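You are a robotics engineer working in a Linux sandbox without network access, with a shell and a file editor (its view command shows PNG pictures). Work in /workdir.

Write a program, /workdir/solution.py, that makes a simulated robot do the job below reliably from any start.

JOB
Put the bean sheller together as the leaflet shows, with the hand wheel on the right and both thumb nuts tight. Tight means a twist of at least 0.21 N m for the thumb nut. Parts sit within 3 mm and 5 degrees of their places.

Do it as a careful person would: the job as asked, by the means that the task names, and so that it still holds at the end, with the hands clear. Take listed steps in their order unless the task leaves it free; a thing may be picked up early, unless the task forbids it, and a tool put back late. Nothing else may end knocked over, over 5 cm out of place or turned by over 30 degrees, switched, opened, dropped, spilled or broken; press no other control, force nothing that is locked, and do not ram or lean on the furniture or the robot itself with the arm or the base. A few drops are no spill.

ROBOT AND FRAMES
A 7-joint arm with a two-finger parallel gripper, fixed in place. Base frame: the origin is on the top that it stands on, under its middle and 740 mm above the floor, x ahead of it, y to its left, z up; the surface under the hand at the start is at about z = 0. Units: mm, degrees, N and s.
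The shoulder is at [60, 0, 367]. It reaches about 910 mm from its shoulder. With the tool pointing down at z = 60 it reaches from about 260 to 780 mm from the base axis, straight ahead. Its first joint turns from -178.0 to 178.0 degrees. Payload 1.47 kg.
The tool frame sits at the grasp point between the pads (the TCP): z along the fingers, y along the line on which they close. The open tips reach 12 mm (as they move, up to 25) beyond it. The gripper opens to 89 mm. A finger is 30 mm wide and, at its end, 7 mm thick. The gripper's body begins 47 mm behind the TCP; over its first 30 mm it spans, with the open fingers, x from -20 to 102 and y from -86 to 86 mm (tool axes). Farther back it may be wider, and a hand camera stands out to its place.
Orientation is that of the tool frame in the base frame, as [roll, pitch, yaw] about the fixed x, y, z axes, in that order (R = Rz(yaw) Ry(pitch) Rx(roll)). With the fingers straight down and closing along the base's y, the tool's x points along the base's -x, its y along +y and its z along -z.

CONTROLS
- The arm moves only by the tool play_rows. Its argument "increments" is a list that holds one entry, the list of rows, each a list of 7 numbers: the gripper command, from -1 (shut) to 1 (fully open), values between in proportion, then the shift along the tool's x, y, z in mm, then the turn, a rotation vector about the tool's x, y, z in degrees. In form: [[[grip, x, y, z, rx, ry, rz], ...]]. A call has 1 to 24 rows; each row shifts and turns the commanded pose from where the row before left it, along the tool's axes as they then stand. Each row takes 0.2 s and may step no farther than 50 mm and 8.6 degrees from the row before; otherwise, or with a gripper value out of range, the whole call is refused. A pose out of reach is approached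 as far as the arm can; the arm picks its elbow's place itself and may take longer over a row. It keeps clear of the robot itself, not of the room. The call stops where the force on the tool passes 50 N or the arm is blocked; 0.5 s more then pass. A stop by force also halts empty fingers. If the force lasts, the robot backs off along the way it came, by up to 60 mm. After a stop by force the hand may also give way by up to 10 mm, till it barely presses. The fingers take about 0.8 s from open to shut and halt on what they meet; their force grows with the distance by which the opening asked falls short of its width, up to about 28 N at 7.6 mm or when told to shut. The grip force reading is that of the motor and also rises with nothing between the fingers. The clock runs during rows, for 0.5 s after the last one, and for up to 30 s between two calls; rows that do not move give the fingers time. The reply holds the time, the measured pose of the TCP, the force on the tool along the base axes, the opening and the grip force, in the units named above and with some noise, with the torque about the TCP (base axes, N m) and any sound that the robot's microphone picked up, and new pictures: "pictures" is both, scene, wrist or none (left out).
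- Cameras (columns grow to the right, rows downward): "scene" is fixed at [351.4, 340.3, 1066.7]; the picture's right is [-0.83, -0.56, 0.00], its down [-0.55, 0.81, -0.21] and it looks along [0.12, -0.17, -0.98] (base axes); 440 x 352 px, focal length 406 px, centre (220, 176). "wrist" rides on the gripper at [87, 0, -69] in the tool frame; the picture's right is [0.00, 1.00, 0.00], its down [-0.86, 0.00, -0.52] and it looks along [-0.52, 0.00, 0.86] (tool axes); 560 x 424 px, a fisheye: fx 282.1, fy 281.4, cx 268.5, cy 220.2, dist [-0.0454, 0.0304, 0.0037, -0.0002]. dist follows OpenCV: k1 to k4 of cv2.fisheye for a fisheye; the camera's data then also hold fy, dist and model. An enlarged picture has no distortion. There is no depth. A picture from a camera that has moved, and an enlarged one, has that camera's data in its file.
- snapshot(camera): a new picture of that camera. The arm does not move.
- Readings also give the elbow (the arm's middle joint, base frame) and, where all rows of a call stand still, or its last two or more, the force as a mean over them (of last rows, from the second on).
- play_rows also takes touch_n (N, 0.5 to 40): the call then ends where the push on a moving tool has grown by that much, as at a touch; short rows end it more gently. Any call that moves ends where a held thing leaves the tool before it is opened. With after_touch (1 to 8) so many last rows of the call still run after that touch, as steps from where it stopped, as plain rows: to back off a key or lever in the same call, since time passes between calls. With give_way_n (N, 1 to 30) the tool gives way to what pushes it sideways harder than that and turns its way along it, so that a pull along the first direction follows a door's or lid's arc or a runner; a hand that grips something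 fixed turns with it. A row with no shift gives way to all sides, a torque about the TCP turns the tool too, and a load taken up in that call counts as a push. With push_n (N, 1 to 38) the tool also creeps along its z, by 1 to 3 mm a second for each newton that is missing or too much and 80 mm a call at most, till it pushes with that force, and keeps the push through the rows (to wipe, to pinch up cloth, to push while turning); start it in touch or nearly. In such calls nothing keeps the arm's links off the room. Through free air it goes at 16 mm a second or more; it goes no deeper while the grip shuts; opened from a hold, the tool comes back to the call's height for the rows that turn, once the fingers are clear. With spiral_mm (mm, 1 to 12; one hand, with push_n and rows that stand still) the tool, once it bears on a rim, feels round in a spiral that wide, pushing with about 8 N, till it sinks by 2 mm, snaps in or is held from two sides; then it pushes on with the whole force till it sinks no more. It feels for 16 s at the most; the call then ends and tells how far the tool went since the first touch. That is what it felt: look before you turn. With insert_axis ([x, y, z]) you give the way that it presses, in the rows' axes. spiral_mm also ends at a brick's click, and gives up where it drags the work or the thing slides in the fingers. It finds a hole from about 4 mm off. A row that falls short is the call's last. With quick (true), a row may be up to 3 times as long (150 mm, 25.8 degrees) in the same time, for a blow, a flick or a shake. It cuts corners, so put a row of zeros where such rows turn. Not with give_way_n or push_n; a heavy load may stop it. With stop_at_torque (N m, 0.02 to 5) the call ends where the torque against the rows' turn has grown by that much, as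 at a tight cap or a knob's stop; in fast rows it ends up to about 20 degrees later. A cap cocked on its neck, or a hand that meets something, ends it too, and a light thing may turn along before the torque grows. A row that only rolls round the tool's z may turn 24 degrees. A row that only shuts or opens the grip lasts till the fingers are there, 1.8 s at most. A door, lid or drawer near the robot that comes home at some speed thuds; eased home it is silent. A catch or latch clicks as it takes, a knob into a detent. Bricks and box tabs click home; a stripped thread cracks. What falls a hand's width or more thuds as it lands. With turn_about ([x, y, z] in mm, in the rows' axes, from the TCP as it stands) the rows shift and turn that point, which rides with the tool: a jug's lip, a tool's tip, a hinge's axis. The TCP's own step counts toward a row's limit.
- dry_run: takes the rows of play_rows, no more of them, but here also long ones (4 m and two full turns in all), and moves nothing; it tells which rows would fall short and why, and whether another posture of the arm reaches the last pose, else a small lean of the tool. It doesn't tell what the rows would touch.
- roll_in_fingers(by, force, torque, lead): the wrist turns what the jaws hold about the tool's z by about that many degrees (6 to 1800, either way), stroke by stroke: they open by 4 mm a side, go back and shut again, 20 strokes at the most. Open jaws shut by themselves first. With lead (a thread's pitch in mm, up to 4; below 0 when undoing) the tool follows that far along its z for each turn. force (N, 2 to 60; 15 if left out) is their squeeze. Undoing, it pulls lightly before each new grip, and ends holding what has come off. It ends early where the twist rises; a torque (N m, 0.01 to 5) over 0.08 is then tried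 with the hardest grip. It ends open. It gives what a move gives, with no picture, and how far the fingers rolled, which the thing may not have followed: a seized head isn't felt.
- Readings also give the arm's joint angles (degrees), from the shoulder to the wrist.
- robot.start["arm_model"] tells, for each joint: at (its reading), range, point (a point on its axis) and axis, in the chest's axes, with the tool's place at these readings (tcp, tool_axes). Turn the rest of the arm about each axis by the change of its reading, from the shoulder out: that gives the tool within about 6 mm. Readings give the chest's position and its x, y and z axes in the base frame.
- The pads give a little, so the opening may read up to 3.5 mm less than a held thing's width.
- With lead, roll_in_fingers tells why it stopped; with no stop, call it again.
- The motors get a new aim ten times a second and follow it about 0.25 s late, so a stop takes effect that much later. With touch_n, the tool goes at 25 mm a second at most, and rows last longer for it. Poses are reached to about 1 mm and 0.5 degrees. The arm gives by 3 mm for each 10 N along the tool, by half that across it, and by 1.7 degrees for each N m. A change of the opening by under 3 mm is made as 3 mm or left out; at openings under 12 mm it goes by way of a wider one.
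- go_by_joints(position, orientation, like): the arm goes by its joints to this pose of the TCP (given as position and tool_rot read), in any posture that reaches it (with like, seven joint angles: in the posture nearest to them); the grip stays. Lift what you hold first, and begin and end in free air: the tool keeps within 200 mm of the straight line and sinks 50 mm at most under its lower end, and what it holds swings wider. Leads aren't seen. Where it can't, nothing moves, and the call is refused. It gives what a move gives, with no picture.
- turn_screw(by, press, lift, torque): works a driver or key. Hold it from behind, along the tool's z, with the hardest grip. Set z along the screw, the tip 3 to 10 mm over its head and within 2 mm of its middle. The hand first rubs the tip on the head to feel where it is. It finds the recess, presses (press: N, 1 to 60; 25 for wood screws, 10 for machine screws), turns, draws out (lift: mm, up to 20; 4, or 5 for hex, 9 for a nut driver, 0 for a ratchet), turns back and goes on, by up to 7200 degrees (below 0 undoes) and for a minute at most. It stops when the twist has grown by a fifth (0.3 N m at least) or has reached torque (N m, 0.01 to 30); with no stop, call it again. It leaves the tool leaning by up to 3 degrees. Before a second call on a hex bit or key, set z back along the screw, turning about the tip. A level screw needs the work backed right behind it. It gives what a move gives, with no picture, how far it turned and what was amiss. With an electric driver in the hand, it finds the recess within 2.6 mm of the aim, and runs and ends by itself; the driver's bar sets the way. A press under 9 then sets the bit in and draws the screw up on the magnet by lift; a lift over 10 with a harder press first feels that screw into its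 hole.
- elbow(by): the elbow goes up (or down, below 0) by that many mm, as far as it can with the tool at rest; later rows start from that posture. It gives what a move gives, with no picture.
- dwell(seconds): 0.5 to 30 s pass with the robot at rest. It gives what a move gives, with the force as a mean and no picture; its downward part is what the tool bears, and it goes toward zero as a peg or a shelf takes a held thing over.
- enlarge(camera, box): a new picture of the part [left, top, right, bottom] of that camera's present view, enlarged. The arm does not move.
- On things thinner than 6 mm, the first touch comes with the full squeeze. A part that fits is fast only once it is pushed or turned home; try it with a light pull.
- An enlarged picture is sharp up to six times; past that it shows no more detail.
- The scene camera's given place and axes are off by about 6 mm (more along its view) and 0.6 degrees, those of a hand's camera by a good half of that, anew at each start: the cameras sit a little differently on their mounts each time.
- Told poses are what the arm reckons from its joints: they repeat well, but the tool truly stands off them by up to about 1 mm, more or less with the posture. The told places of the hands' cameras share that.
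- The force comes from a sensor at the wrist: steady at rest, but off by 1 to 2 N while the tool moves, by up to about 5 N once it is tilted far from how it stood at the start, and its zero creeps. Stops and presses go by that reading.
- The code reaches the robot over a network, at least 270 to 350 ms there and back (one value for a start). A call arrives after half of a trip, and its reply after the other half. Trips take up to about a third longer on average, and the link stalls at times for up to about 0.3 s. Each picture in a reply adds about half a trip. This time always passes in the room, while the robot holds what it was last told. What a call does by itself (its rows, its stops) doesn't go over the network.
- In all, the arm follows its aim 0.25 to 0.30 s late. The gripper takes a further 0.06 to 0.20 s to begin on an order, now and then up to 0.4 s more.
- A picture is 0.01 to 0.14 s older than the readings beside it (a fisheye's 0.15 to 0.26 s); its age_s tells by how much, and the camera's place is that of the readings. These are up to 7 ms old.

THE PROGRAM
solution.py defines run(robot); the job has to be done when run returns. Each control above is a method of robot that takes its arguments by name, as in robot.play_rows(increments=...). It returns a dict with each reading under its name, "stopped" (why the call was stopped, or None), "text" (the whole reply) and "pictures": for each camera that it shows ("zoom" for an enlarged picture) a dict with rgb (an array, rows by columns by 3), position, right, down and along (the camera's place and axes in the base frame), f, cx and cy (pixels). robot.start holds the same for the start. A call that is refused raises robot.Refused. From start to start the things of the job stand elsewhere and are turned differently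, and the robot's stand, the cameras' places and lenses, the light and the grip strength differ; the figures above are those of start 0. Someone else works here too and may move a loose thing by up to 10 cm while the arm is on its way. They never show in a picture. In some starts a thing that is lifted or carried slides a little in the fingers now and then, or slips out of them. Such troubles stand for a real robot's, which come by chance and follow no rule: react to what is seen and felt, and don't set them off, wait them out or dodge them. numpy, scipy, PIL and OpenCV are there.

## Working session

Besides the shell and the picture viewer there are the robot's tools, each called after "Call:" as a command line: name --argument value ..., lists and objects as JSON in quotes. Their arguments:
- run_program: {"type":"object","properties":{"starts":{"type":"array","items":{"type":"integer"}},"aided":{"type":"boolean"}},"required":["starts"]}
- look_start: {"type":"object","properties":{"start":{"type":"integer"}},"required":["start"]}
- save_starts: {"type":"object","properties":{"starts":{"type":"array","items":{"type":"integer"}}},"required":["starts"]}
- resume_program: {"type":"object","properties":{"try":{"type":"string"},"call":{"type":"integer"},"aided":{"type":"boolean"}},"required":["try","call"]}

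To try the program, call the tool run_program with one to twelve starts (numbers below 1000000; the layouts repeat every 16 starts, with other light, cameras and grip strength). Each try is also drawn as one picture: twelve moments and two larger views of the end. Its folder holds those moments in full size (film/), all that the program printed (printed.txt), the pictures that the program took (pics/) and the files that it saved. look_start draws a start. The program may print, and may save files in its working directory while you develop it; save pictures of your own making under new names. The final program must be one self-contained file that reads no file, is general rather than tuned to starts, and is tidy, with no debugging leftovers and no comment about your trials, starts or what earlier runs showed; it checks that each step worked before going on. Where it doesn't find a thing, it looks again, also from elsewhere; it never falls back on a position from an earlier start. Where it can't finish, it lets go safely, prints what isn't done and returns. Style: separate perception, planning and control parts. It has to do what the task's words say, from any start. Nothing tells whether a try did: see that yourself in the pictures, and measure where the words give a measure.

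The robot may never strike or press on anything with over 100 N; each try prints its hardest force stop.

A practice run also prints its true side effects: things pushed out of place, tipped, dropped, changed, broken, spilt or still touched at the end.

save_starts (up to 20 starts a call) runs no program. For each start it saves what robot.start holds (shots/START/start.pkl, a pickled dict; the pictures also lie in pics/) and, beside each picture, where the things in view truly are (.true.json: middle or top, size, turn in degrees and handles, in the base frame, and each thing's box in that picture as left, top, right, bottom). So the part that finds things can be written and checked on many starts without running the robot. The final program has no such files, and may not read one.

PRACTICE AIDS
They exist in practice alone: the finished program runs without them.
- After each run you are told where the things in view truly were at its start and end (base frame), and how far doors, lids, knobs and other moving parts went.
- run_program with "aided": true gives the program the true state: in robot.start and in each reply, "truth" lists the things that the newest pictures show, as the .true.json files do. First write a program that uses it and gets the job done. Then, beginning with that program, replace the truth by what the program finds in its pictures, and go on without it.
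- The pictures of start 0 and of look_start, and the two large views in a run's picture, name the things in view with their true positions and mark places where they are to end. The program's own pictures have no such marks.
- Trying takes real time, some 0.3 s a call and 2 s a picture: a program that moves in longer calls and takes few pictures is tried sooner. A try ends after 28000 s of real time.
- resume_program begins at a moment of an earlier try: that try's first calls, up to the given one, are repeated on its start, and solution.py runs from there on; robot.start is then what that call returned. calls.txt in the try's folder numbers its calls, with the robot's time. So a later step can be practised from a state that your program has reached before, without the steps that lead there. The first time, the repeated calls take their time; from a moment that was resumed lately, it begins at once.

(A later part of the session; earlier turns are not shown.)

```bash
cd /workdir && cat src/60_job.py; cat build.py dev/tap.py dev/few.py dev/dropset.py; cat d1.py
```

```text
# --------------------------------------------------------------------------
# The job
# --------------------------------------------------------------------------

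class Job:
    ATTEMPTS = 8
    FIRM_PUSH = 42.0
    SNUG, TIGHT_ENOUGH, TIGHT = 0.12, 0.26, 0.33  # N m
    FEELING_OFFSETS = [(0, 0), (0, 0), (0.8, 0), (-0.8, 0), (0, 1), (0, -1), (1.6, 0), (-1.6, 0)]

    def __init__(self, robot):
        self.arm, self.world = Arm(robot), World()
        self.scout = Scout(self.arm, self.world)
        self.shunned = []

    def assemble(self):
        """Build the parts in, in the leaflet's order, and return the seats that are not done."""
        for done, seat in enumerate(SEATS):
            if not self.fill(seat, look_first=done == 0):
                return SEATS[done:]
        return []

    def fill(self, seat, look_first):
        for _ in range(self.ATTEMPTS):
            try:
                if look_first:
                    self.take_stock(seat)
                look_first = False
                if seat not in self.world.built:
                    self.bring(seat)
                if seat in self.world.built:
                    self.secure(seat)
                    return True
            except Trouble as trouble:
                print(f"{seat.name}: {trouble}")
                look_first = True
        return False

    def take_stock(self, seat):
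        self.back_out()
        self.scout.survey(seat.kind)
        if self.world.load:
            self.put_aside()

    def back_out(self):
        """Go straight up to where the hand is free to travel."""
        self.arm.rise_to(raised(self.arm.aim, self.arm.opening, self.world.load)[2, 3])

    # Moving a part

    def bring(self, seat):
        """Take a part to its seat or, if none lies well for that, lay one down in a better way."""
        parts, mouth = self.world.of_kind(seat.kind), carry(self.world.frame.place @ seat.place, seat.entry * Z)
        parts = [part for part in parts if np.linalg.norm(part.place[:3, 3] - mouth) < 25] or parts
        if not parts:
            raise Trouble(f"no {seat.kind.name} is to be seen")
        transfers = [plan for part in parts if (plan := plan_fitting(self.world, part, seat, self.shunned))]
        transfers = transfers or [plan for part in parts if (plan := plan_setting_down(self.world, part, self.shunned))]
        if not transfers:
            self.shunned = []
            raise Trouble(f"the {seat.kind.name} is out of reach")
        transfer = min(transfers, key=lambda plan: plan.cost)
        self.pick(transfer.thing, transfer.grip, transfer.pick)
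        if transfer.seat:
            self.build_in(seat, inverse(self.world.frame.place) @ transfer.goal, transfer.put)
        else:
            self.set_down(transfer.goal, transfer.put)

    def pick(self, thing, grip, planned):
        arm, world = self.arm, self.world
        travel(arm, world, planned.joints)
        arm.open_to(grip.opening)
        self.scout.measure(thing)
        tool = thing.place @ grip.tool
        hover = tool @ inverse(planned.tool) @ planned.hover
        arm.line(hover)
        if not (arm.line(tool @ shift(z=-45), 20) and arm.line(tool, 10, touch_n=5)):
            self.shunned.append(grip)
            arm.line(hover)
            raise Trouble(f"the hand met something on its way to the {thing.kind.name}")
        arm.shut()
        if not -4.5 < arm.opening - grip.width < 2.5:
            arm.open_to(grip.opening)
            arm.line(hover)
            raise Trouble(f"the fingers missed the {thing.kind.name}")
        world.things.remove(thing)
        world.load = Load(thing.kind, inverse(grip.tool), grip)
        lifted = arm.line(shift(z=LIFT) @ tool, 6) and arm.line(hover)
        check_load(arm, world)
        if not lifted:
            raise Trouble(f"the {thing.kind.name} did not come free")

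    def let_go(self):
        self.arm.open_to(self.world.load.grip.width + 8)
        self.world.load = None

    def set_down(self, goal, planned):
        arm, world = self.arm, self.world
        travel(arm, world, planned.joints)
        with suppress(Trouble):
            self.scout.measure_load()
        kind, tool = world.load.kind, goal @ inverse(world.load.place)
        hover = tool @ inverse(planned.tool) @ planned.hover
        arm.line(hover)
        arm.line(shift(z=LIFT) @ tool, 20)
        arm.line(shift(z=-6) @ tool, 3, touch_n=4)
        check_load(arm, world)
        self.let_go()
        world.things.append(Thing(kind, goal))
        arm.line(hover)

    def put_aside(self):
        with suppress(Trouble):
            self.scout.measure_load()
        plan = plan_putting_aside(self.world, self.arm.tool)
        if plan is None:
            raise Trouble(f"there is no room to put the {self.world.load.kind.name} down")
        self.set_down(*plan)

    # Building a part in

    def build_in(self, seat, place, planned):
        """Lower the held part to its pose `place` in the frame, feeling about if it does not enter."""
        arm, world = self.arm, self.world
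        travel(arm, world, planned.joints)
        self.scout.measure_load()
        self.scout.measure(world.frame)
        aside = 0.0
        for offset in self.FEELING_OFFSETS:
            found = seat_station(Room(world, grace=1.5), seat, world.frame.place @ place, world.load)
            if not found:
                raise Trouble(f"the {seat.kind.name} can't go in as it is held")
            if arm.aim[2, 3] > found.hover[2, 3] - 5:
                arm.line(found.hover)
            arm.line(shift(z=seat.entry + 3) @ self.seated_tool(place), 20)
            check_load(arm, world)
            self.scout.align()
            if seat.kind is BEARING:
                entered, aside = self.slide_in(seat, place, aside)
            else:
                entered = self.lower(seat, self.seated_tool(shift(*offset) @ place))
            check_load(arm, world)
            if entered:
                self.let_go()
                world.built[seat] = place
                return self.back_out()
            arm.rise_to(self.seated_tool(place)[2, 3] + seat.entry + 3)
        raise Trouble(f"the {seat.kind.name} does not go in")

    def seated_tool(self, place):
        return self.world.frame.place @ place @ inverse(self.world.load.place)

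    def lower(self, seat, seated):
        """Go down towards the tool's pose for the seated part, and tell whether the part went in."""
        arm = self.arm
        arm.home_in(shift(z=seat.entry + 2) @ seated)
        arm.line(shift(z=-1.5) @ seated, 3, touch_n=4)
        return arm.tool[2, 3] - seated[2, 3] < seat.entered

    def slide_in(self, seat, place, aside):
        """Push a bearing into its slot, `aside` mm along the frame from where the pictures put that.

        Its flanges have half a millimetre of play on the posts. One that lands on a post shows by bearing
        off the middle; the result then is False, with the offset to try next.
        """
        arm, frame = self.arm, self.world.frame.place
        seated = self.seated_tool(shift(aside) @ place)
        mouth = carry(frame @ place, seat.entry * Z)
        arm.home_in(shift(z=seat.entry - 2) @ seated)
        arm.tare(readings=3)
        for _ in range(25):
            arm.push_on(1.5, 0.5)
            lever = arm.lever(mouth) @ frame[:3, 0]
            if arm.tool[2, 3] < seated[2, 3] + seat.entry - 11:
                deepest = deepest_push(Room(self.world), seated, self.world.load)
                arm.push_down(seated[2, 3] + deepest, self.FIRM_PUSH, slowly_below=seated[2, 3] + 6)
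                break
            if arm.push[2] > self.FIRM_PUSH or arm.push[2] > 13 and abs(lever) > 2.5 + 25 / arm.push[2]:
                break
        arm.ease_off()
        return arm.tool[2, 3] - seated[2, 3] < seat.entered, aside + 0.6 * np.sign(lever)

    def secure(self, seat):
        """See that a part sits right, after pressing it home or tightening it if it needs that."""
        found, height = self.inspect(seat)
        if seat.kind is NUT and height < seat.entered:
            self.tighten(seat)
            found, height = self.inspect(seat)
        elif seat.kind is BEARING and height > 1.2:
            self.press_home(seat, height)
            found, height = self.inspect(seat)
        if height > max(seat.entered, 4):
            del self.world.built[seat]
            self.world.things.append(Thing(seat.kind, found))
        if height > 2.8:
            raise Trouble(f"it stands {height:.0f} mm too high")

    def inspect(self, seat):
        """The pose of the part in a seat, and how high it stands over its place."""
        arm, world = self.arm, self.world
        if np.linalg.norm(arm.tool[:3, 3] - (world.frame.place @ seat.place)[:3, 3]) > 170:
            travel(arm, world, lookouts(Room(world), (world.frame.place @ seat.place)[:3, 3], arm.opening)[0])
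        self.scout.measure(world.frame)
        found = self.scout.inspect(seat, world.built[seat])
        if found is None:
            del world.built[seat]
            raise Trouble("it is not in its place")
        middle = seat.kind.shape.middle
        return found, (carry(found, middle) - carry(world.frame.place @ world.built[seat], middle))[2]

    def press_home(self, seat, height):
        arm, world = self.arm, self.world
        found = press_station(Room(world, seat), world.frame.place @ world.built[seat], arm.joints)
        if not found:
            raise Trouble("the fingers can't reach it to press it")
        travel(arm, world, found.joints)
        arm.open_to(PRESS_OPENING)
        arm.home_in(shift(z=max(height, seat.entry - BEARING_HEIGHT) + 4) @ found.tool)
        arm.tare()
        arm.line(shift(z=-3) @ found.tool, 3, touch_n=4)
        arm.push_down(found.tool[2, 3] - 3, self.FIRM_PUSH, slowly_below=found.tool[2, 3] + 5)
        arm.ease_off()
        arm.open_to(PRESS_OPENING + 6)
        arm.line(found.hover)
        arm.open_to(30)

    # Tightening a nut

    def tighten(self, seat):
        arm, world = self.arm, self.world
        start, sweep = plan_strokes(Room(world), world.frame.place @ seat.place)
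        if not start:
            raise Trouble("the fingers can't reach it to turn it")
        travel(arm, world, start.joints)
        arm.open_to(NUT_OPENING)
        if not arm.line(start.tool, 5, touch_n=5):
            raise Trouble("the fingers do not go round it")
        snug = False
        for _ in range(int(3600 / sweep) + 6):
            arm.tare()
            arm.shut()
            if arm.opening < 20:
                break
            if snug:
                twist_held = self.draw_up(sweep)
                snug = twist_held > self.SNUG / 2
                if twist_held >= self.TIGHT_ENOUGH:
                    arm.open_to(NUT_OPENING)
                    return self.back_out()
            else:
                snug = not arm.roll(sweep, 1.3 * sweep / 360, stop_at_torque=self.SNUG)
            arm.open_to(NUT_OPENING)
            arm.roll_back(start.tool)
        arm.open_to(NUT_OPENING)
        raise Trouble("it does not get tight")

    def draw_up(self, sweep):
        """Turn on in small steps until the nut is tight, and return the greatest twist that it held."""
        most = 0.0
        for _ in range(min(int(sweep / 3), 16)):
            self.arm.roll(3)
            most = max(most, self.arm.push[5])
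            if most >= self.TIGHT:
                break
        return most

    # Leaving

    def withdraw(self):
        """Put down what is still held and take the hand well clear."""
        self.back_out()
        if self.world.load:
            with suppress(Trouble):
                self.put_aside()
        self.arm.rise_to(self.arm.aim[2, 3] + 100)


def run(robot):
    job = Job(robot)
    undone = job.assemble()
    job.withdraw()
    if undone:
        print("Not done:", ", ".join(seat.name for seat in undone))
    else:
        print("The bean sheller is assembled and both thumb nuts are tight.")
import sys,glob
files=sorted(glob.glob('src/*.py'))
extra=sys.argv[1:]
open('solution.py','w').write(''.join(open(f).read() for f in files+extra))


import pickle,traceback,time
np.set_printoptions(suppress=True,precision=2,linewidth=190)
KN={'sheller frame':FRAME,'roller bearing':BEARING,'drive roller':DRIVE_ROLLER,'pressure roller':PRESSURE_ROLLER,'feed chute':CHUTE,'finger guard':GUARD,'thumb nut':NUT,'sheller leaflet':LEAFLET,'roller rest':REST}
def PT(t,z=0): return shift(t['centre'][0],t['centre'][1],z)@turn(Z,t['yaw'])
import resource
LOG=open('log.txt','w');CALLS=open('calls.pkl','wb');TAP=None
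def log(*a): print(f'#{TAP.n} p{TAP.pics-1}',*a,file=LOG,flush=True)
def six(a,b,axes=np.eye(3),pivot=None):
    d=offset_between(a,b,a[:3,3] if pivot is None else pivot);return np.r_[d[:3]@axes,np.degrees(d[3:]@axes)].round(1)
class Tap:
    def __init__(s,r): s.r=r;s.start=r.start;s.Refused=r.Refused;s.n=0;s.pics=0;pickle.dump(('start',{},r.start,''),CALLS);s.last=r.start;s.truth=None;s.tag='';s.known={}
    def __getattr__(s,name):
        def f(**k):
            try: r=getattr(s.r,name)(**k)
            except s.r.Refused as e: pickle.dump((name,k,None,s.tag),CALLS);log('   REFUSED',name,str(e)[:200]);raise
            s.n+=1;pickle.dump((name,k,r,s.tag),CALLS);CALLS.flush()
            if name=='go_by_joints':
                d=np.abs(np.array(r['joint angles'])-k['like']).max();m=np.linalg.norm(np.array(r['position'])-k['position']);dt=r['clock']-s.last['clock']
                if d>8 or m>2.5 or 'refus' in r['text']: log('   SWING',np.round(s.last['joint angles']),np.round(k['like']),np.round(r['joint angles']),round(m,1),round(dt,1))
            if 'position' in r: s.last=r
            l=s.last
            if r.get('pictures'):
                s.truth=r.get('truth')
                for t in s.truth or []:
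                    if t['name'] in KN: s.known[(t['name'],tuple(np.round(np.array(t['centre'])/3)))]=t
            s.pics+=len(r.get('pictures',{}))
            if r.get('stopped') and 'as much as was asked' not in r['stopped'] and 'amount asked' not in r['stopped']: log('   STOP',name,r['stopped'][:110],r.get('force'),r.get('position'),r.get('grip_width'))
            for key in r:
                if 'sound' in key or 'heard' in key or 'micro' in key:
                    if r[key]: log('   SOUND',r[key])
            return r
        return f
def watch(cls,name,after=None,before=None):
    inner=getattr(cls,name)
    def f(s,*a,**k):
        old,TAP.tag=TAP.tag,name;b=before(s,*a) if before else None
        try: r=inner(s,*a,**k)
        except Trouble as e: log(' TROUBLE in',name,e);raise
        finally: TAP.tag=old
        if after: log(' ',name,*after(s,r,b,*a))
        return r
    setattr(cls,name,f)
LAST=[]
_refine=refine
def refine(*a,**k):
    f=_refine(*a,**k);LAST.append(round(f.support,2));return f
def sup():
    r=list(LAST);LAST.clear();return r if len(r)<4 else max(r)
watch(Scout,'measure',lambda s,r,b,th:(th.kind.name,six(b,th.place,b[:3,:3]),sup()),lambda s,th:(LAST.clear(),th.place)[1])
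watch(Scout,'measure_load',lambda s,r,b:(six(b,s.world.load.place),sup()),lambda s:(LAST.clear(),s.world.load.place)[1])
watch(Scout,'align',lambda s,r,b:(six(b[0],s.world.load.place),six(b[1],s.world.frame.place,b[1][:3,:3]),sup()),lambda s:(LAST.clear(),s.world.load.place,s.world.frame.place)[1:])
watch(Scout,'inspect',lambda s,r,b,seat,pl:(None if r is None else six(s.world.frame.place@pl,r,s.world.frame.place[:3,:3]),sup(),[(t['centre'][2],t['tilt']) for t in TAP.truth or [] if KN.get(t['name']) is seat.kind and np.linalg.norm(t['centre']-carry(s.world.frame.place@seat.place,seat.kind.shape.middle))<20]),lambda *a:LAST.clear())
watch(Scout,'calibrate',lambda s,r,b:(six(np.eye(4),s.arm.camera.mount),))
watch(Job,'fill',None,lambda s,seat,*_:log('SEAT',seat.name,TAP.last['clock']))
watch(Job,'pick',lambda s,r,b,th,g,st:(th.middle.round(),'tilt',round(tilt(st.tool)),'cost',round(st.cost,1),'w',g.width,s.arm.opening,st.joints.round()))
watch(Job,'lower',lambda s,r,b,seat,T:(r,six(T,s.arm.tool,s.world.frame.place[:3,:3]),s.arm.push[:3].round(),s.arm.joints.round()))
watch(Job,'set_down',lambda s,r,b,g,st:(g[:3,3].round(),))
watch(Job,'press_home',lambda *a:())
watch(Job,'draw_up',lambda s,r,b,sw:(round(r,2),sw))
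watch(Job,'tighten',lambda s,*a:())
def thing_of(t):
    k=KN[t['name']];c=t['centre']
    if k is DRIVE_ROLLER: T=PT(t,36)@shift(-8) if c[2]>33 else PT(t)@k.lying(k.upright)
    elif k is PRESSURE_ROLLER: T=PT(t,c[2])
    else: T=PT(t,t['foot_top_z'][0])
    return Thing(k,T)
def err(th):
    c=[t for t in TAP.known.values() if KN[t['name']] is th.kind]
    if not c: return f'{th.middle.round()} z-axis {th.place[2,2]:.1f}'
    t=min(c,key=lambda t:np.linalg.norm(th.middle[:2]-t['centre'][:2]));o=thing_of(t);per={NUT:1,FRAME:360,GUARD:360,DRIVE_ROLLER:360,LEAFLET:360}.get(th.kind,180)
    d=np.r_[th.middle-o.middle,(heading(th.place[:3,0])-t['yaw']+per/2)%per-per/2,angle_between(th.place[:3,2],o.place[:3,2])]
    return ' '.join(f'{x:.0f}' for x in d)+(f' TILT {t}' if t['tilt']>12 else '')+(' BAD' if np.abs(d).max()>4.5 and th.kind is not LEAFLET else '')
AG=[]
_agreement=agreement
def agreement(*a):
    r=_agreement(*a);AG.append(r);return r
def rec_after(s,r,b,kind,cells,*_):
    rows=sorted(((a+c+d,a,c,d) for a,c,d in zip(LAST,AG[0::2],AG[1::2])),reverse=True)
    return kind.name,cells.mean(0).round(),' | '.join(' '.join(f'{x:.2f}' for x in row[1:]) for row in rows[:3]),'->',err(r) if r else None
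watch(Chart,'recognise',rec_after,lambda *a:(LAST.clear(),AG.clear()))
def survey_after(s,r,b,k):
    w=s.world;near=min([round(sh.distance(carry(t.place,t.kind.shape.skin)).min()) for sh,_ in w.clutter for t in w.things if t.kind is not LEAFLET] or [0])
    return TAP.last['clock'],'lacking',[k.name for k in s.KINDS if w.lacking(k)],'leaflets',[err(t) for t in w.of_kind(LEAFLET)],'frame',err(w.frame),'clutter',len(w.clutter),near,'walls',[(round(heading(n)),round(o)) for n,o in w.walls]
watch(Scout,'survey',survey_after,lambda *a:TAP.known.clear())
watch(Scout,'look');watch(Scout,'find')
STEPS=[]
_lever=Arm.lever
def lever(s,p):
    r=_lever(s,p);STEPS.append((s.tool[2,3],s.push[:3].copy(),r));return r
Arm.lever=lever
def slide_after(s,r,b,seat,pl,aside):
    A=s.world.frame.place[:3,:3];T=s.seated_tool(shift(aside)@pl)
    return r[0],'aside',round(aside,1),six(T,s.arm.tool,A),' '.join(f'{z-T[2,3]-seat.entry:.1f}:{f[2]:.0f}/{l@A[:,0]:.1f}' for z,f,l in STEPS)
watch(Job,'slide_in',slide_after,lambda *a:STEPS.clear())
watch(Job,'bring');watch(Job,'take_stock')
watch(Arm,'push_down',lambda s,r,b,h,*_:(round(s.tool[2,3]-h,1),s.push[:3].round(),s.opening))
_run=run
def run(robot):
    global TAP
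    TAP=Tap(robot)
    try: _run(TAP)
    except Exception: log(traceback.format_exc()[-1500:]);print('crash')
    log('END',TAP.last['clock'],'cpu',round(time.process_time()),'MB',resource.getrusage(resource.RUSAGE_SELF).ru_maxrss//1024)


Job.ATTEMPTS=4

def _run(robot):
    job=Job(robot);arm,world,scout=job.arm,job.world,job.scout
    scout.survey(BEARING);out=[]
    rng=np.random.default_rng(int(abs(robot.start['position'][0]*10)+abs(world.frame.place[0,3]*10)))
    fixed=[t for t in world.things if t.kind in(FRAME,LEAFLET,REST)]
    todo=[t for k in (NUT,BEARING,CHUTE,PRESSURE_ROLLER,DRIVE_ROLLER,GUARD) for t in world.of_kind(k)]
    fallen=[]
    for thing in todo:
        seat=rng.choice([s for s in SEATS if s.kind is thing.kind])
        try:
            plan=plan_fitting(world,thing,seat)
            if not plan: continue
            job.pick(thing,plan.grip,plan.pick)
            if rng.random()<.6:
                travel(arm,world,plan.put.joints)
                arm.line(shift(*rng.uniform(-1,1,2)*rng.choice([3,25,60]))@arm.aim)
            arm.line(arm.aim@turn(Y,rng.uniform(-8,8)))
            arm.open_to(world.load.grip.width+8);world.load=None
        except Trouble as e:
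            log('skip',e);world.load=None
            if thing in world.things: world.things.remove(thing)
        arm.rise_to(arm.aim[2,3]+170)
        arm.look()
        known=[t.middle for t in world.things if t.kind is thing.kind]+fallen
        new=[t for t in TAP.truth if KN.get(t['name']) is thing.kind and all(np.linalg.norm(k-t['centre'])>6 for k in known)]
        if not new: log('lost',thing.kind.name);continue
        t=new[0];c=np.array(t['centre']);fallen.append(c);r=thing.kind.shape.radius
        world.clutter.append((Shape([('grey',box(*[(a-r*.75,a+r*.75) for a in c]))]),np.eye(4)))
        pics=[]
        for joints in lookouts(Room(world),c,arm.opening)[:4]:
            with suppress(Trouble):
                travel(arm,world,joints);arm.look_closely(circle(c+rng.uniform(-6,6,3),r),22);pics.append(TAP.pics-1)
        log('drop',t,pics)
        out.append(dict(kind=thing.kind.name,truth=t,pics=pics,things=[(x.kind.name,x.place) for x in world.things],mount=arm.camera.mount,table=scout.palette.table,edges=world.table_edges))
        pickle.dump(out,open('drops.pkl','wb'))
from st import *
D=pickle.load(open('drops.pkl','rb'))
def attitudes(kind):
    if kind in(DRIVE_ROLLER,PRESSURE_ROLLER): return [turn(Y,p) for p in range(-90,91,15)]
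    if kind is NUT: return [turn(Y,p) for p in range(0,181,15)]
    return [turn(Y,p)@turn(Z,r) for p in np.arange(0,181,22.5) for r in np.linspace(0,180*(1+(kind is GUARD)),max(int(8.2*np.sin(np.radians(p))*(1+(kind is GUARD))),1),endpoint=False)]
def locate(kind,middle,views,labels,known,dbg):
    ev=[Evidence(kind,v,l,middle) for v,l in zip(views,labels)]
    at=lambda m,atts:[pose(m)@a@pose(-kind.shape.middle) for a in atts]
    t=time.time()
    rough=likely_places(kind,at(middle,attitudes(kind)[::4]),ev,45,1)
    if not rough: return []
    places=likely_places(kind,at(carry(rough[0],kind.shape.middle),attitudes(kind)),ev,20,10)
    t1=time.time();fits=[]
    for place in places:
        f=refine(kind.shape,place,views,known,Leeway((6,6,6),(15,15,15)),(3,2,1.4,1,.7,.4))
        th=Thing(kind,f.place);a=agreement(th,views,labels);fits.append((f.support+a,f.support,a,th,kind.angle_apart(place,f.place),len(fits)))
    dbg.append(f'{t1-t:.1f}s {time.time()-t1:.1f}s')
    return sorted(fits,key=lambda f:-f[0])
ims=[];rng=np.random.default_rng(0)
for i in (eval(sys.argv[1]) if len(sys.argv)>1 else range(len(D))):
    x=D[i];kind=KINDS[x['kind']];t=x['truth'];c=np.array(t['centre'])
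    views=[view(p,x['mount']) for p in x['shots'][:3]];pal=Palette.__new__(Palette);pal.table=x['table']
    known=[(KINDS[n].shape,p) for n,p in x['things']];labels=[pal.labels(v) for v in views]
    for v,l in zip(views,labels): strike_out(l,v,known)
    dbg=[];fits=locate(kind,c+rng.uniform(-1,1,3)*(6,6,20),views,labels,known,dbg)
    print(i,kind.name,t['tilt'],*dbg,' | '.join(f'{s:.2f} {a:.2f} t{angle_between(th.place[:3,2],Z):.0f} d{np.linalg.norm(th.middle-c):.1f} #{n} mv{mv:.0f} ap{kind.angle_apart(th.place,fits[0][3].place):.0f}' for m,s,a,th,mv,n in fits[:4]),flush=True)
    if fits: ims+=[text(fitim(overlay(v,[fits[0][3].body],others=known),250,250),f'{i}') for v in views]
save('pv',grid(ims,6))
```

View /workdir/v/pv.png

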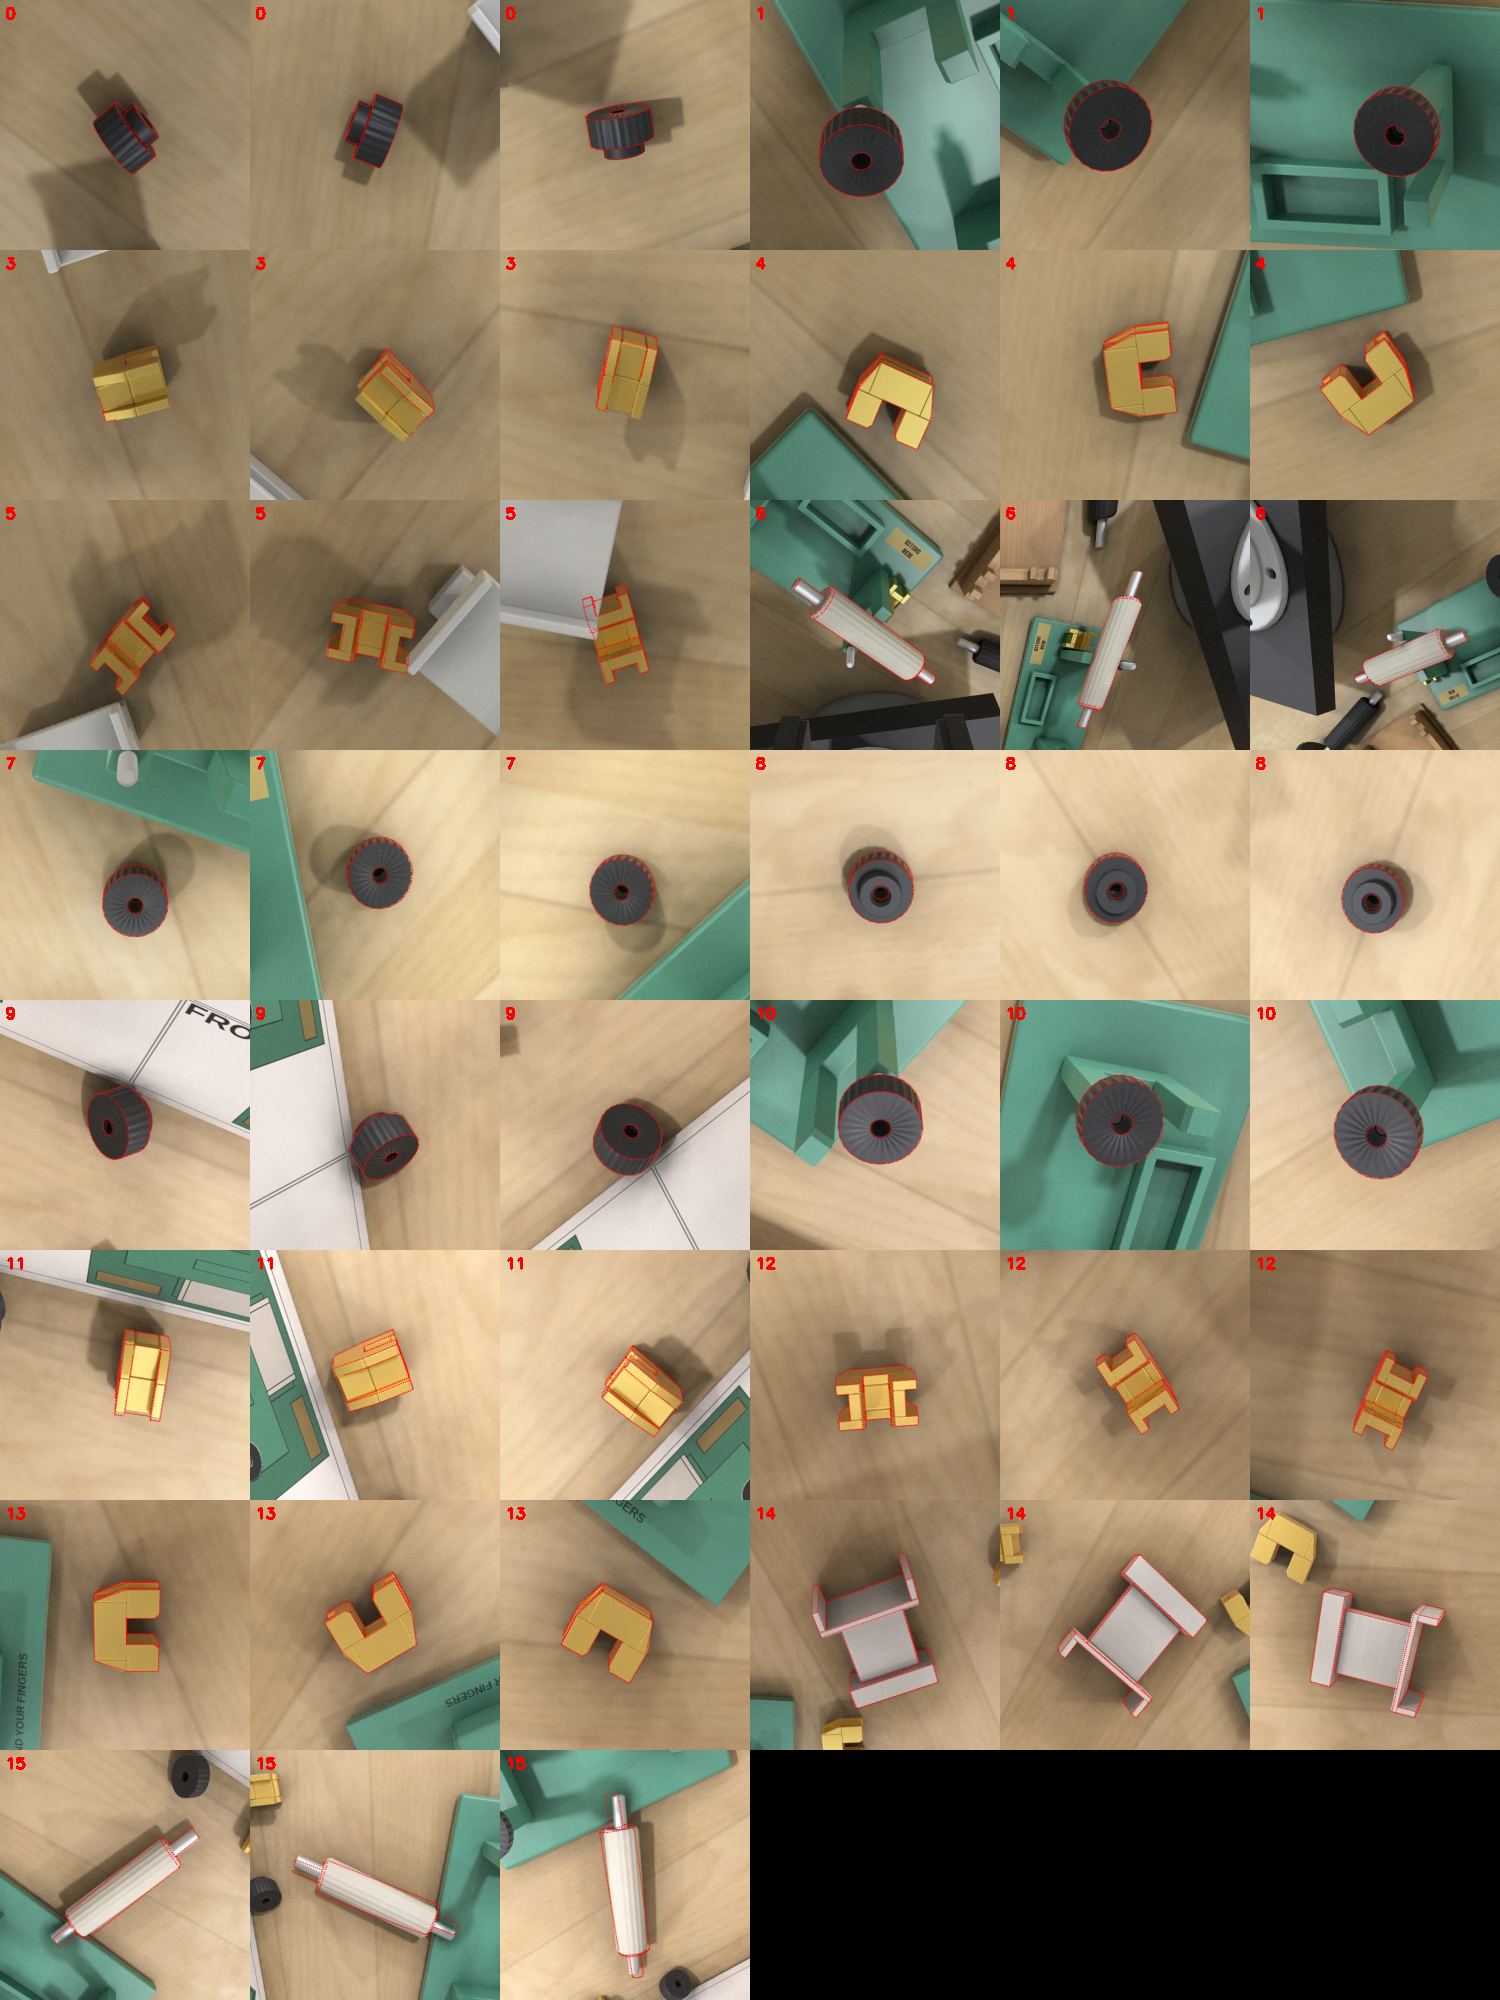

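```bash
cd /workdir && cat st.py lib.py mock.py lg.sh pv.py b2.py; ls; ls tries 2>/dev/null | tail -30; ls states | head -20; df -h . | tail -1; nproc; free -m
```

```text
from lib import *
KINDS={k.name:k for k in (FRAME,REST,LEAFLET,BEARING,DRIVE_ROLLER,PRESSURE_ROLLER,CHUTE,GUARD,NUT)}
def states(run): return pickle.load(open(f'/workdir/states/{run}.pkl','rb'))
def world_of(s):
    w=World();w.things=[Thing(KINDS[n],p) for n,p in s['things']];w.built={SEATS[i]:p for i,p in s['built']}
    w.clutter=[(Shape([('grey',box(*zip(a,b)))]),np.eye(4)) for a,b in s['clutter']];w.table_edges=s['edges'];w.walls=s['walls']
    if s['load']: k=KINDS[s['load'][0]];w.load=Load(k,s['load'][1],k.grips[min(s['load'][2],len(k.grips)-1)])
    return w
def view(p,mount): return View(p,mount,[(hand_shape(round(p['opening'])),p['tool'])])
def six(a,b,axes=np.eye(3),pivot=None):
    d=offset_between(a,b,a[:3,3] if pivot is None else pivot);return np.r_[d[:3]@axes,np.degrees(d[3:]@axes)].round(1)
def fitim(im,w=500,h=400):
    k=min(w/im.shape[1],h/im.shape[0]);return cv2.resize(im,None,fx=k,fy=k,interpolation=cv2.INTER_AREA)
def text(im,t): cv2.putText(im,t,(5,18),0,.5,(255,0,0),2);return im
import glob,pickle,sys,time
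for _f in sorted(glob.glob('/workdir/src/*.py')): exec(compile(open(_f).read(),_f,'exec'))
np.set_printoptions(suppress=True,precision=2,linewidth=170)
def calls(pat):
    f=open(glob.glob(f'/workdir/runs/{pat}/calls.pkl')[0],'rb')
    while True:
        try: yield pickle.load(f)
        except (EOFError,pickle.UnpicklingError): return
def load(pat):
    if glob.glob(f'/workdir/runs/{pat}/shots.pkl'): return pickle.load(open(glob.glob(f'/workdir/runs/{pat}/shots.pkl')[0],'rb'))
    S=[];n=-1
    for name,k,r,tag in calls(pat):
        if r is None: continue
        n+=1
        if 'position' in r: l=r
        if n: S+=[dict(p,call=n,tag=tag,truth=r.get('truth'),tool=pose(l['position'],Rotation.from_euler('xyz',l['tool_rot'],degrees=True).as_matrix()),opening=l['grip_width']) for p in r.get('pictures',{}).values()]
    return S
def save(name,rgb): cv2.imwrite(f'/workdir/v/{name}.png',np.ascontiguousarray(np.clip(rgb,0,255).astype(np.uint8)[...,::-1]))
def grid(ims,cols):
    h=max(i.shape[0] for i in ims);w=max(i.shape[1] for i in ims)
    W=np.zeros((h*((len(ims)+cols-1)//cols),w*cols,3),np.uint8)
    for k,i in enumerate(ims): W[k//cols*h:k//cols*h+i.shape[0],k%cols*w:k%cols*w+i.shape[1]]=np.clip(i,0,255)
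    return W
def P(x,y,yaw,z=0): return shift(x,y,z)@turn(Z,yaw)
def PT(t,z=0): return P(t['centre'][0],t['centre'][1],t['yaw'],z)
def overlay(v,bodies,k=1.0,gamma=.8,col=(255,0,0),others=()):
    im=cv2.resize((255*(v.rgb/255)**gamma).astype(np.uint8),None,fx=k,fy=k,interpolation=cv2.INTER_CUBIC)
    for sh,T in bodies:
        L=outline(sh,T,v,[b for b in bodies if b[1] is not T]+list(others),spacing=4/k)
        for u in (v.project(carry(T,L.points))+.5)*k-.5: cv2.circle(im,tuple(np.round(u*8).astype(int)),6,col,-1,cv2.LINE_AA,3)
    return im
def truth_of(S):
    out={}
    for p in S:
        for t in p.get('truth') or []: out[(t['name'],tuple(t['centre']))]=t
    return list(out.values())
# kinematic smoke test of the job logic
import sys,os,glob,pickle
src=''.join(open(f).read() for f in sorted(glob.glob('src/*.py'))+['dev/tap.py','dev/truth.py']);exec(compile(src,'sol','exec'))
class Refused(Exception): pass
class Mock:
    Refused=Refused
    def __init__(s,n):
        S=pickle.load(open(glob.glob(f'runs/01[14]_start{96+n}/shots.pkl')[0],'rb'));s.tr=list({(t['name'],tuple(t['centre'])):t for p in S for t in p.get('truth') or []}.values())
        s.pic=[p for p in S if p.get('model')=='fisheye'][0];s.q=TUCKED.copy();s.T=forward(s.q)[0];s.w=88.7;s.mz=0;s.turned=0;s.t=0;s.start=s.rep();s.start['pictures']={'wrist':s.p()}
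    def p(s):
        C=s.T@CAMERA_ON_TOOL;return dict(s.pic,position=C[:3,3],right=C[:3,0],down=C[:3,1],along=C[:3,2])
    def rep(s,st=None): return {'clock':round(s.t),'position':s.T[:3,3],'tool_rot':Rotation.from_matrix(s.T[:3,:3]).as_euler('xyz',degrees=True),'joint angles':s.q,'force':[0,0,0],'moment':[0,0,s.mz],'grip_width':s.w,'stopped':st,'text':''}
    def play_rows(s,increments,**k):
        rows=increments[0];assert 1<=len(rows)<=24;s.t+=.8
        for r in rows:
            assert np.linalg.norm(r[1:4])<=50 and (np.linalg.norm(r[4:])<=8.6 or (abs(r[6])<=24 and r[4]==r[5]==0)),r
            s.T=s.T@twist(np.r_[r[1:4],np.radians(r[4:])]);q=posture(s.T,s.q);s.t+=.2
            if q is None: log('UNREACHABLE',s.T[:3,3])
            else:
                if np.abs(q-s.q).max()>40: log('JUMP',s.q.round(),q.round())
                s.q=q
            s.w=max((r[0]+1)*44.4,WIDTH[0] if r[0]==-1 else 0)
        s.mz=.4 if rows[0][6]==3 and s.turned>1500 else 0
        if s.mz: s.turned=0
        if 'stop_at_torque' in k:
            s.turned+=sum(r[6] for r in rows)
            if s.turned>1500: return s.rep('torque amount asked')
        return s.rep()
    def go_by_joints(s,position,orientation,like): s.q=np.array(like);s.T=forward(s.q)[0];s.t+=3;return s.rep()
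    def dwell(s,seconds): s.t+=1;return s.rep()
    def snapshot(s,camera): return {'pictures':{'wrist':s.p()},'truth':s.tr}
    def enlarge(s,camera,box): return {'pictures':{'zoom':s.p()},'truth':s.tr}
WIDTH=[0]
_pick=Job.pick
def pick(s,th,g,st): WIDTH[0]=g.width;return _pick(s,th,g,st)
Job.pick=pick
search=lambda shape,place,*a,**k:place
def refine(shape,start,*a,**k): return Fit(start,.7)
calibrate=lambda shape,place,views:(np.eye(4),place)
for n in eval(sys.argv[1]):
    LOG=open(f'v/mock{n}.txt','w');t0=time.time();run(Mock(n));print(n,round(time.time()-t0),os.popen(f'grep -E "TROUBLE|JUMP|UNREACH|Error|END|set_down" v/mock{n}.txt | cut -c1-150| uniq | head -6').read())
#!/bin/bash
# lg.sh RUN START [from-regex] [max lines]
grep -vE "SWING|TROUBLE in (bring|find|survey|take_stock|align)|  measure |push_down|calibrate" runs/$1_start$2/log.txt | awk '!/recognise/ || /TILT|BAD/' | sed 's/stopped in row [0-9]*: //; s/; the commanded pose is now the measured one//; s/\. / /g; s/  */ /g; s/\[ /[/g; s/leaflets .* frame/frame/; s/ walls.*//; s/'"'"'//g' | awk -v p="${3:-.}" '$0~p{f=1} f' | cut -c1-${5:-220} | head -${4:-60}
# pv.py RUN i j k ... -> v/pv.png
from lib import *
S=load(sys.argv[1]);ims=[]
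for i in map(int,sys.argv[2:]):
    im=S[i]['rgb'];k=min(500/im.shape[1],400/im.shape[0]);im=cv2.resize((255*(im/255)**.8).astype(np.uint8),None,fx=k,fy=k,interpolation=cv2.INTER_AREA)
    cv2.putText(im,f"{i} {S[i]['tag']}",(5,18),0,.55,(255,0,0),2);ims.append(im)
save('pv',grid(ims,3))
from lib import *
import sys
name=sys.argv[1];a,b=int(sys.argv[2]),int(sys.argv[3])
C=[(n,k,{a:b for a,b in r.items() if a!='pictures'},t) for n,k,r,t in calls(name) if r is not None]
tool=lambda r:pose(r['position'],Rotation.from_euler('xyz',r['tool_rot'],degrees=True).as_matrix())
last=None
for i,(n,k,r,t) in enumerate(C):
    if 'position' not in r: continue
    T=tool(r)
    if a<=i<=b:
        cmd=np.zeros(3);rot=np.zeros(3)
        if n=='play_rows':
            R=np.array(k['increments'][0]);cmd=last[:3,:3]@R[:,1:4].sum(0);rot=last[:3,:3]@R[:,4:].sum(0)
        print(i,n[:5],len(k['increments'][0]) if n=='play_rows' else ' ','cmd',cmd.round(1),rot.round(1),'moved',(T[:3,3]-last[:3,3]).round(1),'F',np.array(r['force']),np.array(r['joint angles']),r['stopped'] or '')
    last=T
print(C[a+3][2]['text'])
b1.py
b2.py
build.py
c0.py
c1.py
c2.py
d0.py
d1.py
dev
dimfit.py
dimfit2.py
drops.pkl
ds.py
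k0.py
lg.sh
lib.py
log.txt
lst.py
mock.py
mont.py
o0.py
o1.py
o2.py
o3.py
old028
pics
pv.py
q.py
q2.py
q3.py
replay.py
rp.py
runs
s0.py
s1.py
shots
shots.pkl
solution.py
src
st.py
start0
states
t1.py
t2.py
t3.py
t4.py
t5.py
v
v1.py
v2.py
v3.py
028_start145.pkl
028_start148.pkl
028_start149.pkl
028_start150.pkl
028_start151.pkl
028_start152.pkl
028_start154.pkl
028_start155.pkl
028_start158.pkl
028_start159.pkl
/dev/vda        252G  8.3G   73G  11% /
2
               total        used        free      shared  buff/cache   available
Mem:            3984         391        3236          13         593        3593
Swap:              0           0           0
```

```bash
cd /workdir && ls runs | tr '\n' ' ' | cut -c1-3000; echo; for s in 145 148 149 150 151 152 154 155 158 159; do echo "== $s"; grep -E "SEAT|TROUBLE in (pick|build_in|bring|measure|measure_load|inspect|tighten|lower|slide_in|set_down)|END" runs/028_start$s/log.txt | sed 's/#[0-9]* p[0-9]* //; s/ TROUBLE in /!/' | awk '!/^!bring/ || 1' | tr '\n' '|' | sed 's/SEAT //g' | cut -c1-900; echo; done
```

```text
002_start1 003_start3 004_start3 005_start14 007_start0 008_start14 009_start0 010_start0 011_start100 011_start101 011_start102 011_start103 011_start96 011_start97 011_start98 011_start99 012_start104 012_start105 012_start106 012_start107 012_start108 012_start109 012_start110 012_start111 013_start104 014_start104 014_start105 014_start106 014_start107 014_start108 014_start109 014_start110 014_start111 015_start111 016_start111 017_start111 018_start111 019_start111 020_start111 021_start111 022_start111 023_start111 024_start111 025_start111 026_start112 026_start113 026_start114 026_start115 026_start116 026_start117 026_start118 026_start120 026_start121 026_start123 026_start124 026_start126 027_start128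 027_start129 027_start130 027_start131 027_start132 027_start133 027_start134 027_start136 027_start137 027_start140 027_start141 027_start142 028_start145 028_start148 028_start149 028_start150 028_start151 028_start152 028_start154 028_start155 028_start158 028_start159 029_start0 030_start160 030_start163 030_start165 030_start167 030_start170 030_start173 

== 145
#0 p-1 left lower bearing 0.0|right lower bearing 282.1|!pick the fingers missed the bearing|!bring the fingers missed the bearing|drive roller 607.9|left upper bearing 658.3|right upper bearing 764.4|!pick the arm has no free way|!bring the arm has no free way|pressure roller 1095.6|chute 1162.5|!measure_load the chute has moved in the fingers|!bring the chute has moved in the fingers|!measure_load the chute has moved in the fingers|!bring the chute has moved in the fingers|!set_down the arm did not get where it was sent|END 2097.2 cpu 207 MB 468|

== 148
#0 p-1 left lower bearing 0.0|right lower bearing 235.7|drive roller 491.6|!pick the hand met something on its way to the drive roller|!bring the hand met something on its way to the drive roller|left upper bearing 644.7|right upper bearing 730.4|!pick the hand met something on its way to the bearing|!bring the hand met something on its way to the bearing|pressure roller 935.8|chute 977.9|!measure_load the chute has moved in the fingers|!bring the chute has moved in the fingers|!measure_load the chute has moved in the fingers|!bring the chute has moved in the fingers|!measure_load the chute has moved in the fingers|!bring the chute has moved in the fingers|!measure_load the chute has moved in the fingers|!bring the chute has moved in the fingers|END 1879.1 cpu 200 MB 506|

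== 149
#0 p-1 left lower bearing 0.0|right lower bearing 245.3|drive roller 337.2|left upper bearing 446.9|right upper bearing 527.2|!pick the fingers missed the bearing|!bring the fingers missed the bearing|!bring the bearing slipped out of the fingers|!bring the bearing is out of reach|!bring the bearing is out of reach|END 976.6 cpu 97 MB 450|

== 150
#0 p-1 left lower bearing 0.0|right lower bearing 309.8|!bring the bearing can't go in as it is held|END 1413.0 cpu 141 MB 517|

== 151
#0 p-1 left lower bearing 0.0|!bring the bearing does not go in|right lower bearing 673.5|!pick the bearing slipped out of the fingers|!bring the bearing slipped out of the fingers|drive roller 915.0|left upper bearing 959.1|right upper bearing 1040.0|pressure roller 1189.3|chute 1228.0|!pick the chute slipped out of the fingers|!bring the chute slipped out of the fingers|guard 1372.4|left thumb nut 1448.3|right thumb nut 1619.7|END 1807.1 cpu 108 MB 441|

== 152
#0 p-1 left lower bearing 0.0|right lower bearing 262.7|drive roller 348.6|left upper bearing 402.1|right upper bearing 541.9|pressure roller 619.6|chute 679.3|!bring the chute can't go in as it is held|!bring the chute is out of reach|!bring the chute is out of reach|END 959.3 cpu 78 MB 359|

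== 154
#0 p-1 left lower bearing 0.0|right lower bearing 266.6|!pick the bearing slipped out of the fingers|!bring the bearing slipped out of the fingers|!pick the bearing slipped out of the fingers|!bring the bearing slipped out of the fingers|drive roller 662.7|left upper bearing 715.2|!bring the bearing is out of reach|!bring the bearing is out of reach|!bring the bearing is out of reach|END 1728.0 cpu 252 MB 624|

== 155
#0 p-1 left lower bearing 0.0|!pick the bearing slipped out of the fingers|!bring the bearing slipped out of the fingers|right lower bearing 411.1|drive roller 506.8|left upper bearing 554.9|right upper bearing 673.6|pressure roller 839.8|chute 888.7|!pick the fingers missed the chute|!bring the fingers missed the chute|!bring the chute is out of reach|!bring the chute is out of reach|!bring the chute is out of reach|END 1137.2 cpu 97 MB 418|

== 158
#0 p-1 left lower bearing 0.0|right lower bearing 275.6|!pick the fingers missed the bearing|!bring the fingers missed the bearing|drive roller 528.2|left upper bearing 575.7|right upper bearing 754.2|pressure roller 1516.4|chute 1564.6|!measure_load the chute has moved in the fingers|!bring the chute has moved in the fingers|!measure_load the chute has moved in the fingers|!bring the chute has moved in the fingers|!measure_load the chute has moved in the fingers|!bring the chute has moved in the fingers|!measure_load the chute has moved in the fingers|!bring the chute has moved in the fingers|END 2410.9 cpu 288 MB 547|

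== 159
#0 p-1 left lower bearing 0.0|right lower bearing 300.1|!pick the fingers missed the bearing|!bring the fingers missed the bearing|drive roller 720.2|!pick the drive roller slipped out of the fingers|!bring the drive roller slipped out of the fingers|!bring the drive roller slipped out of the fingers|!bring the drive roller is out of reach|!bring the drive roller is out of reach|END 1201.7 cpu 198 MB 474|
```

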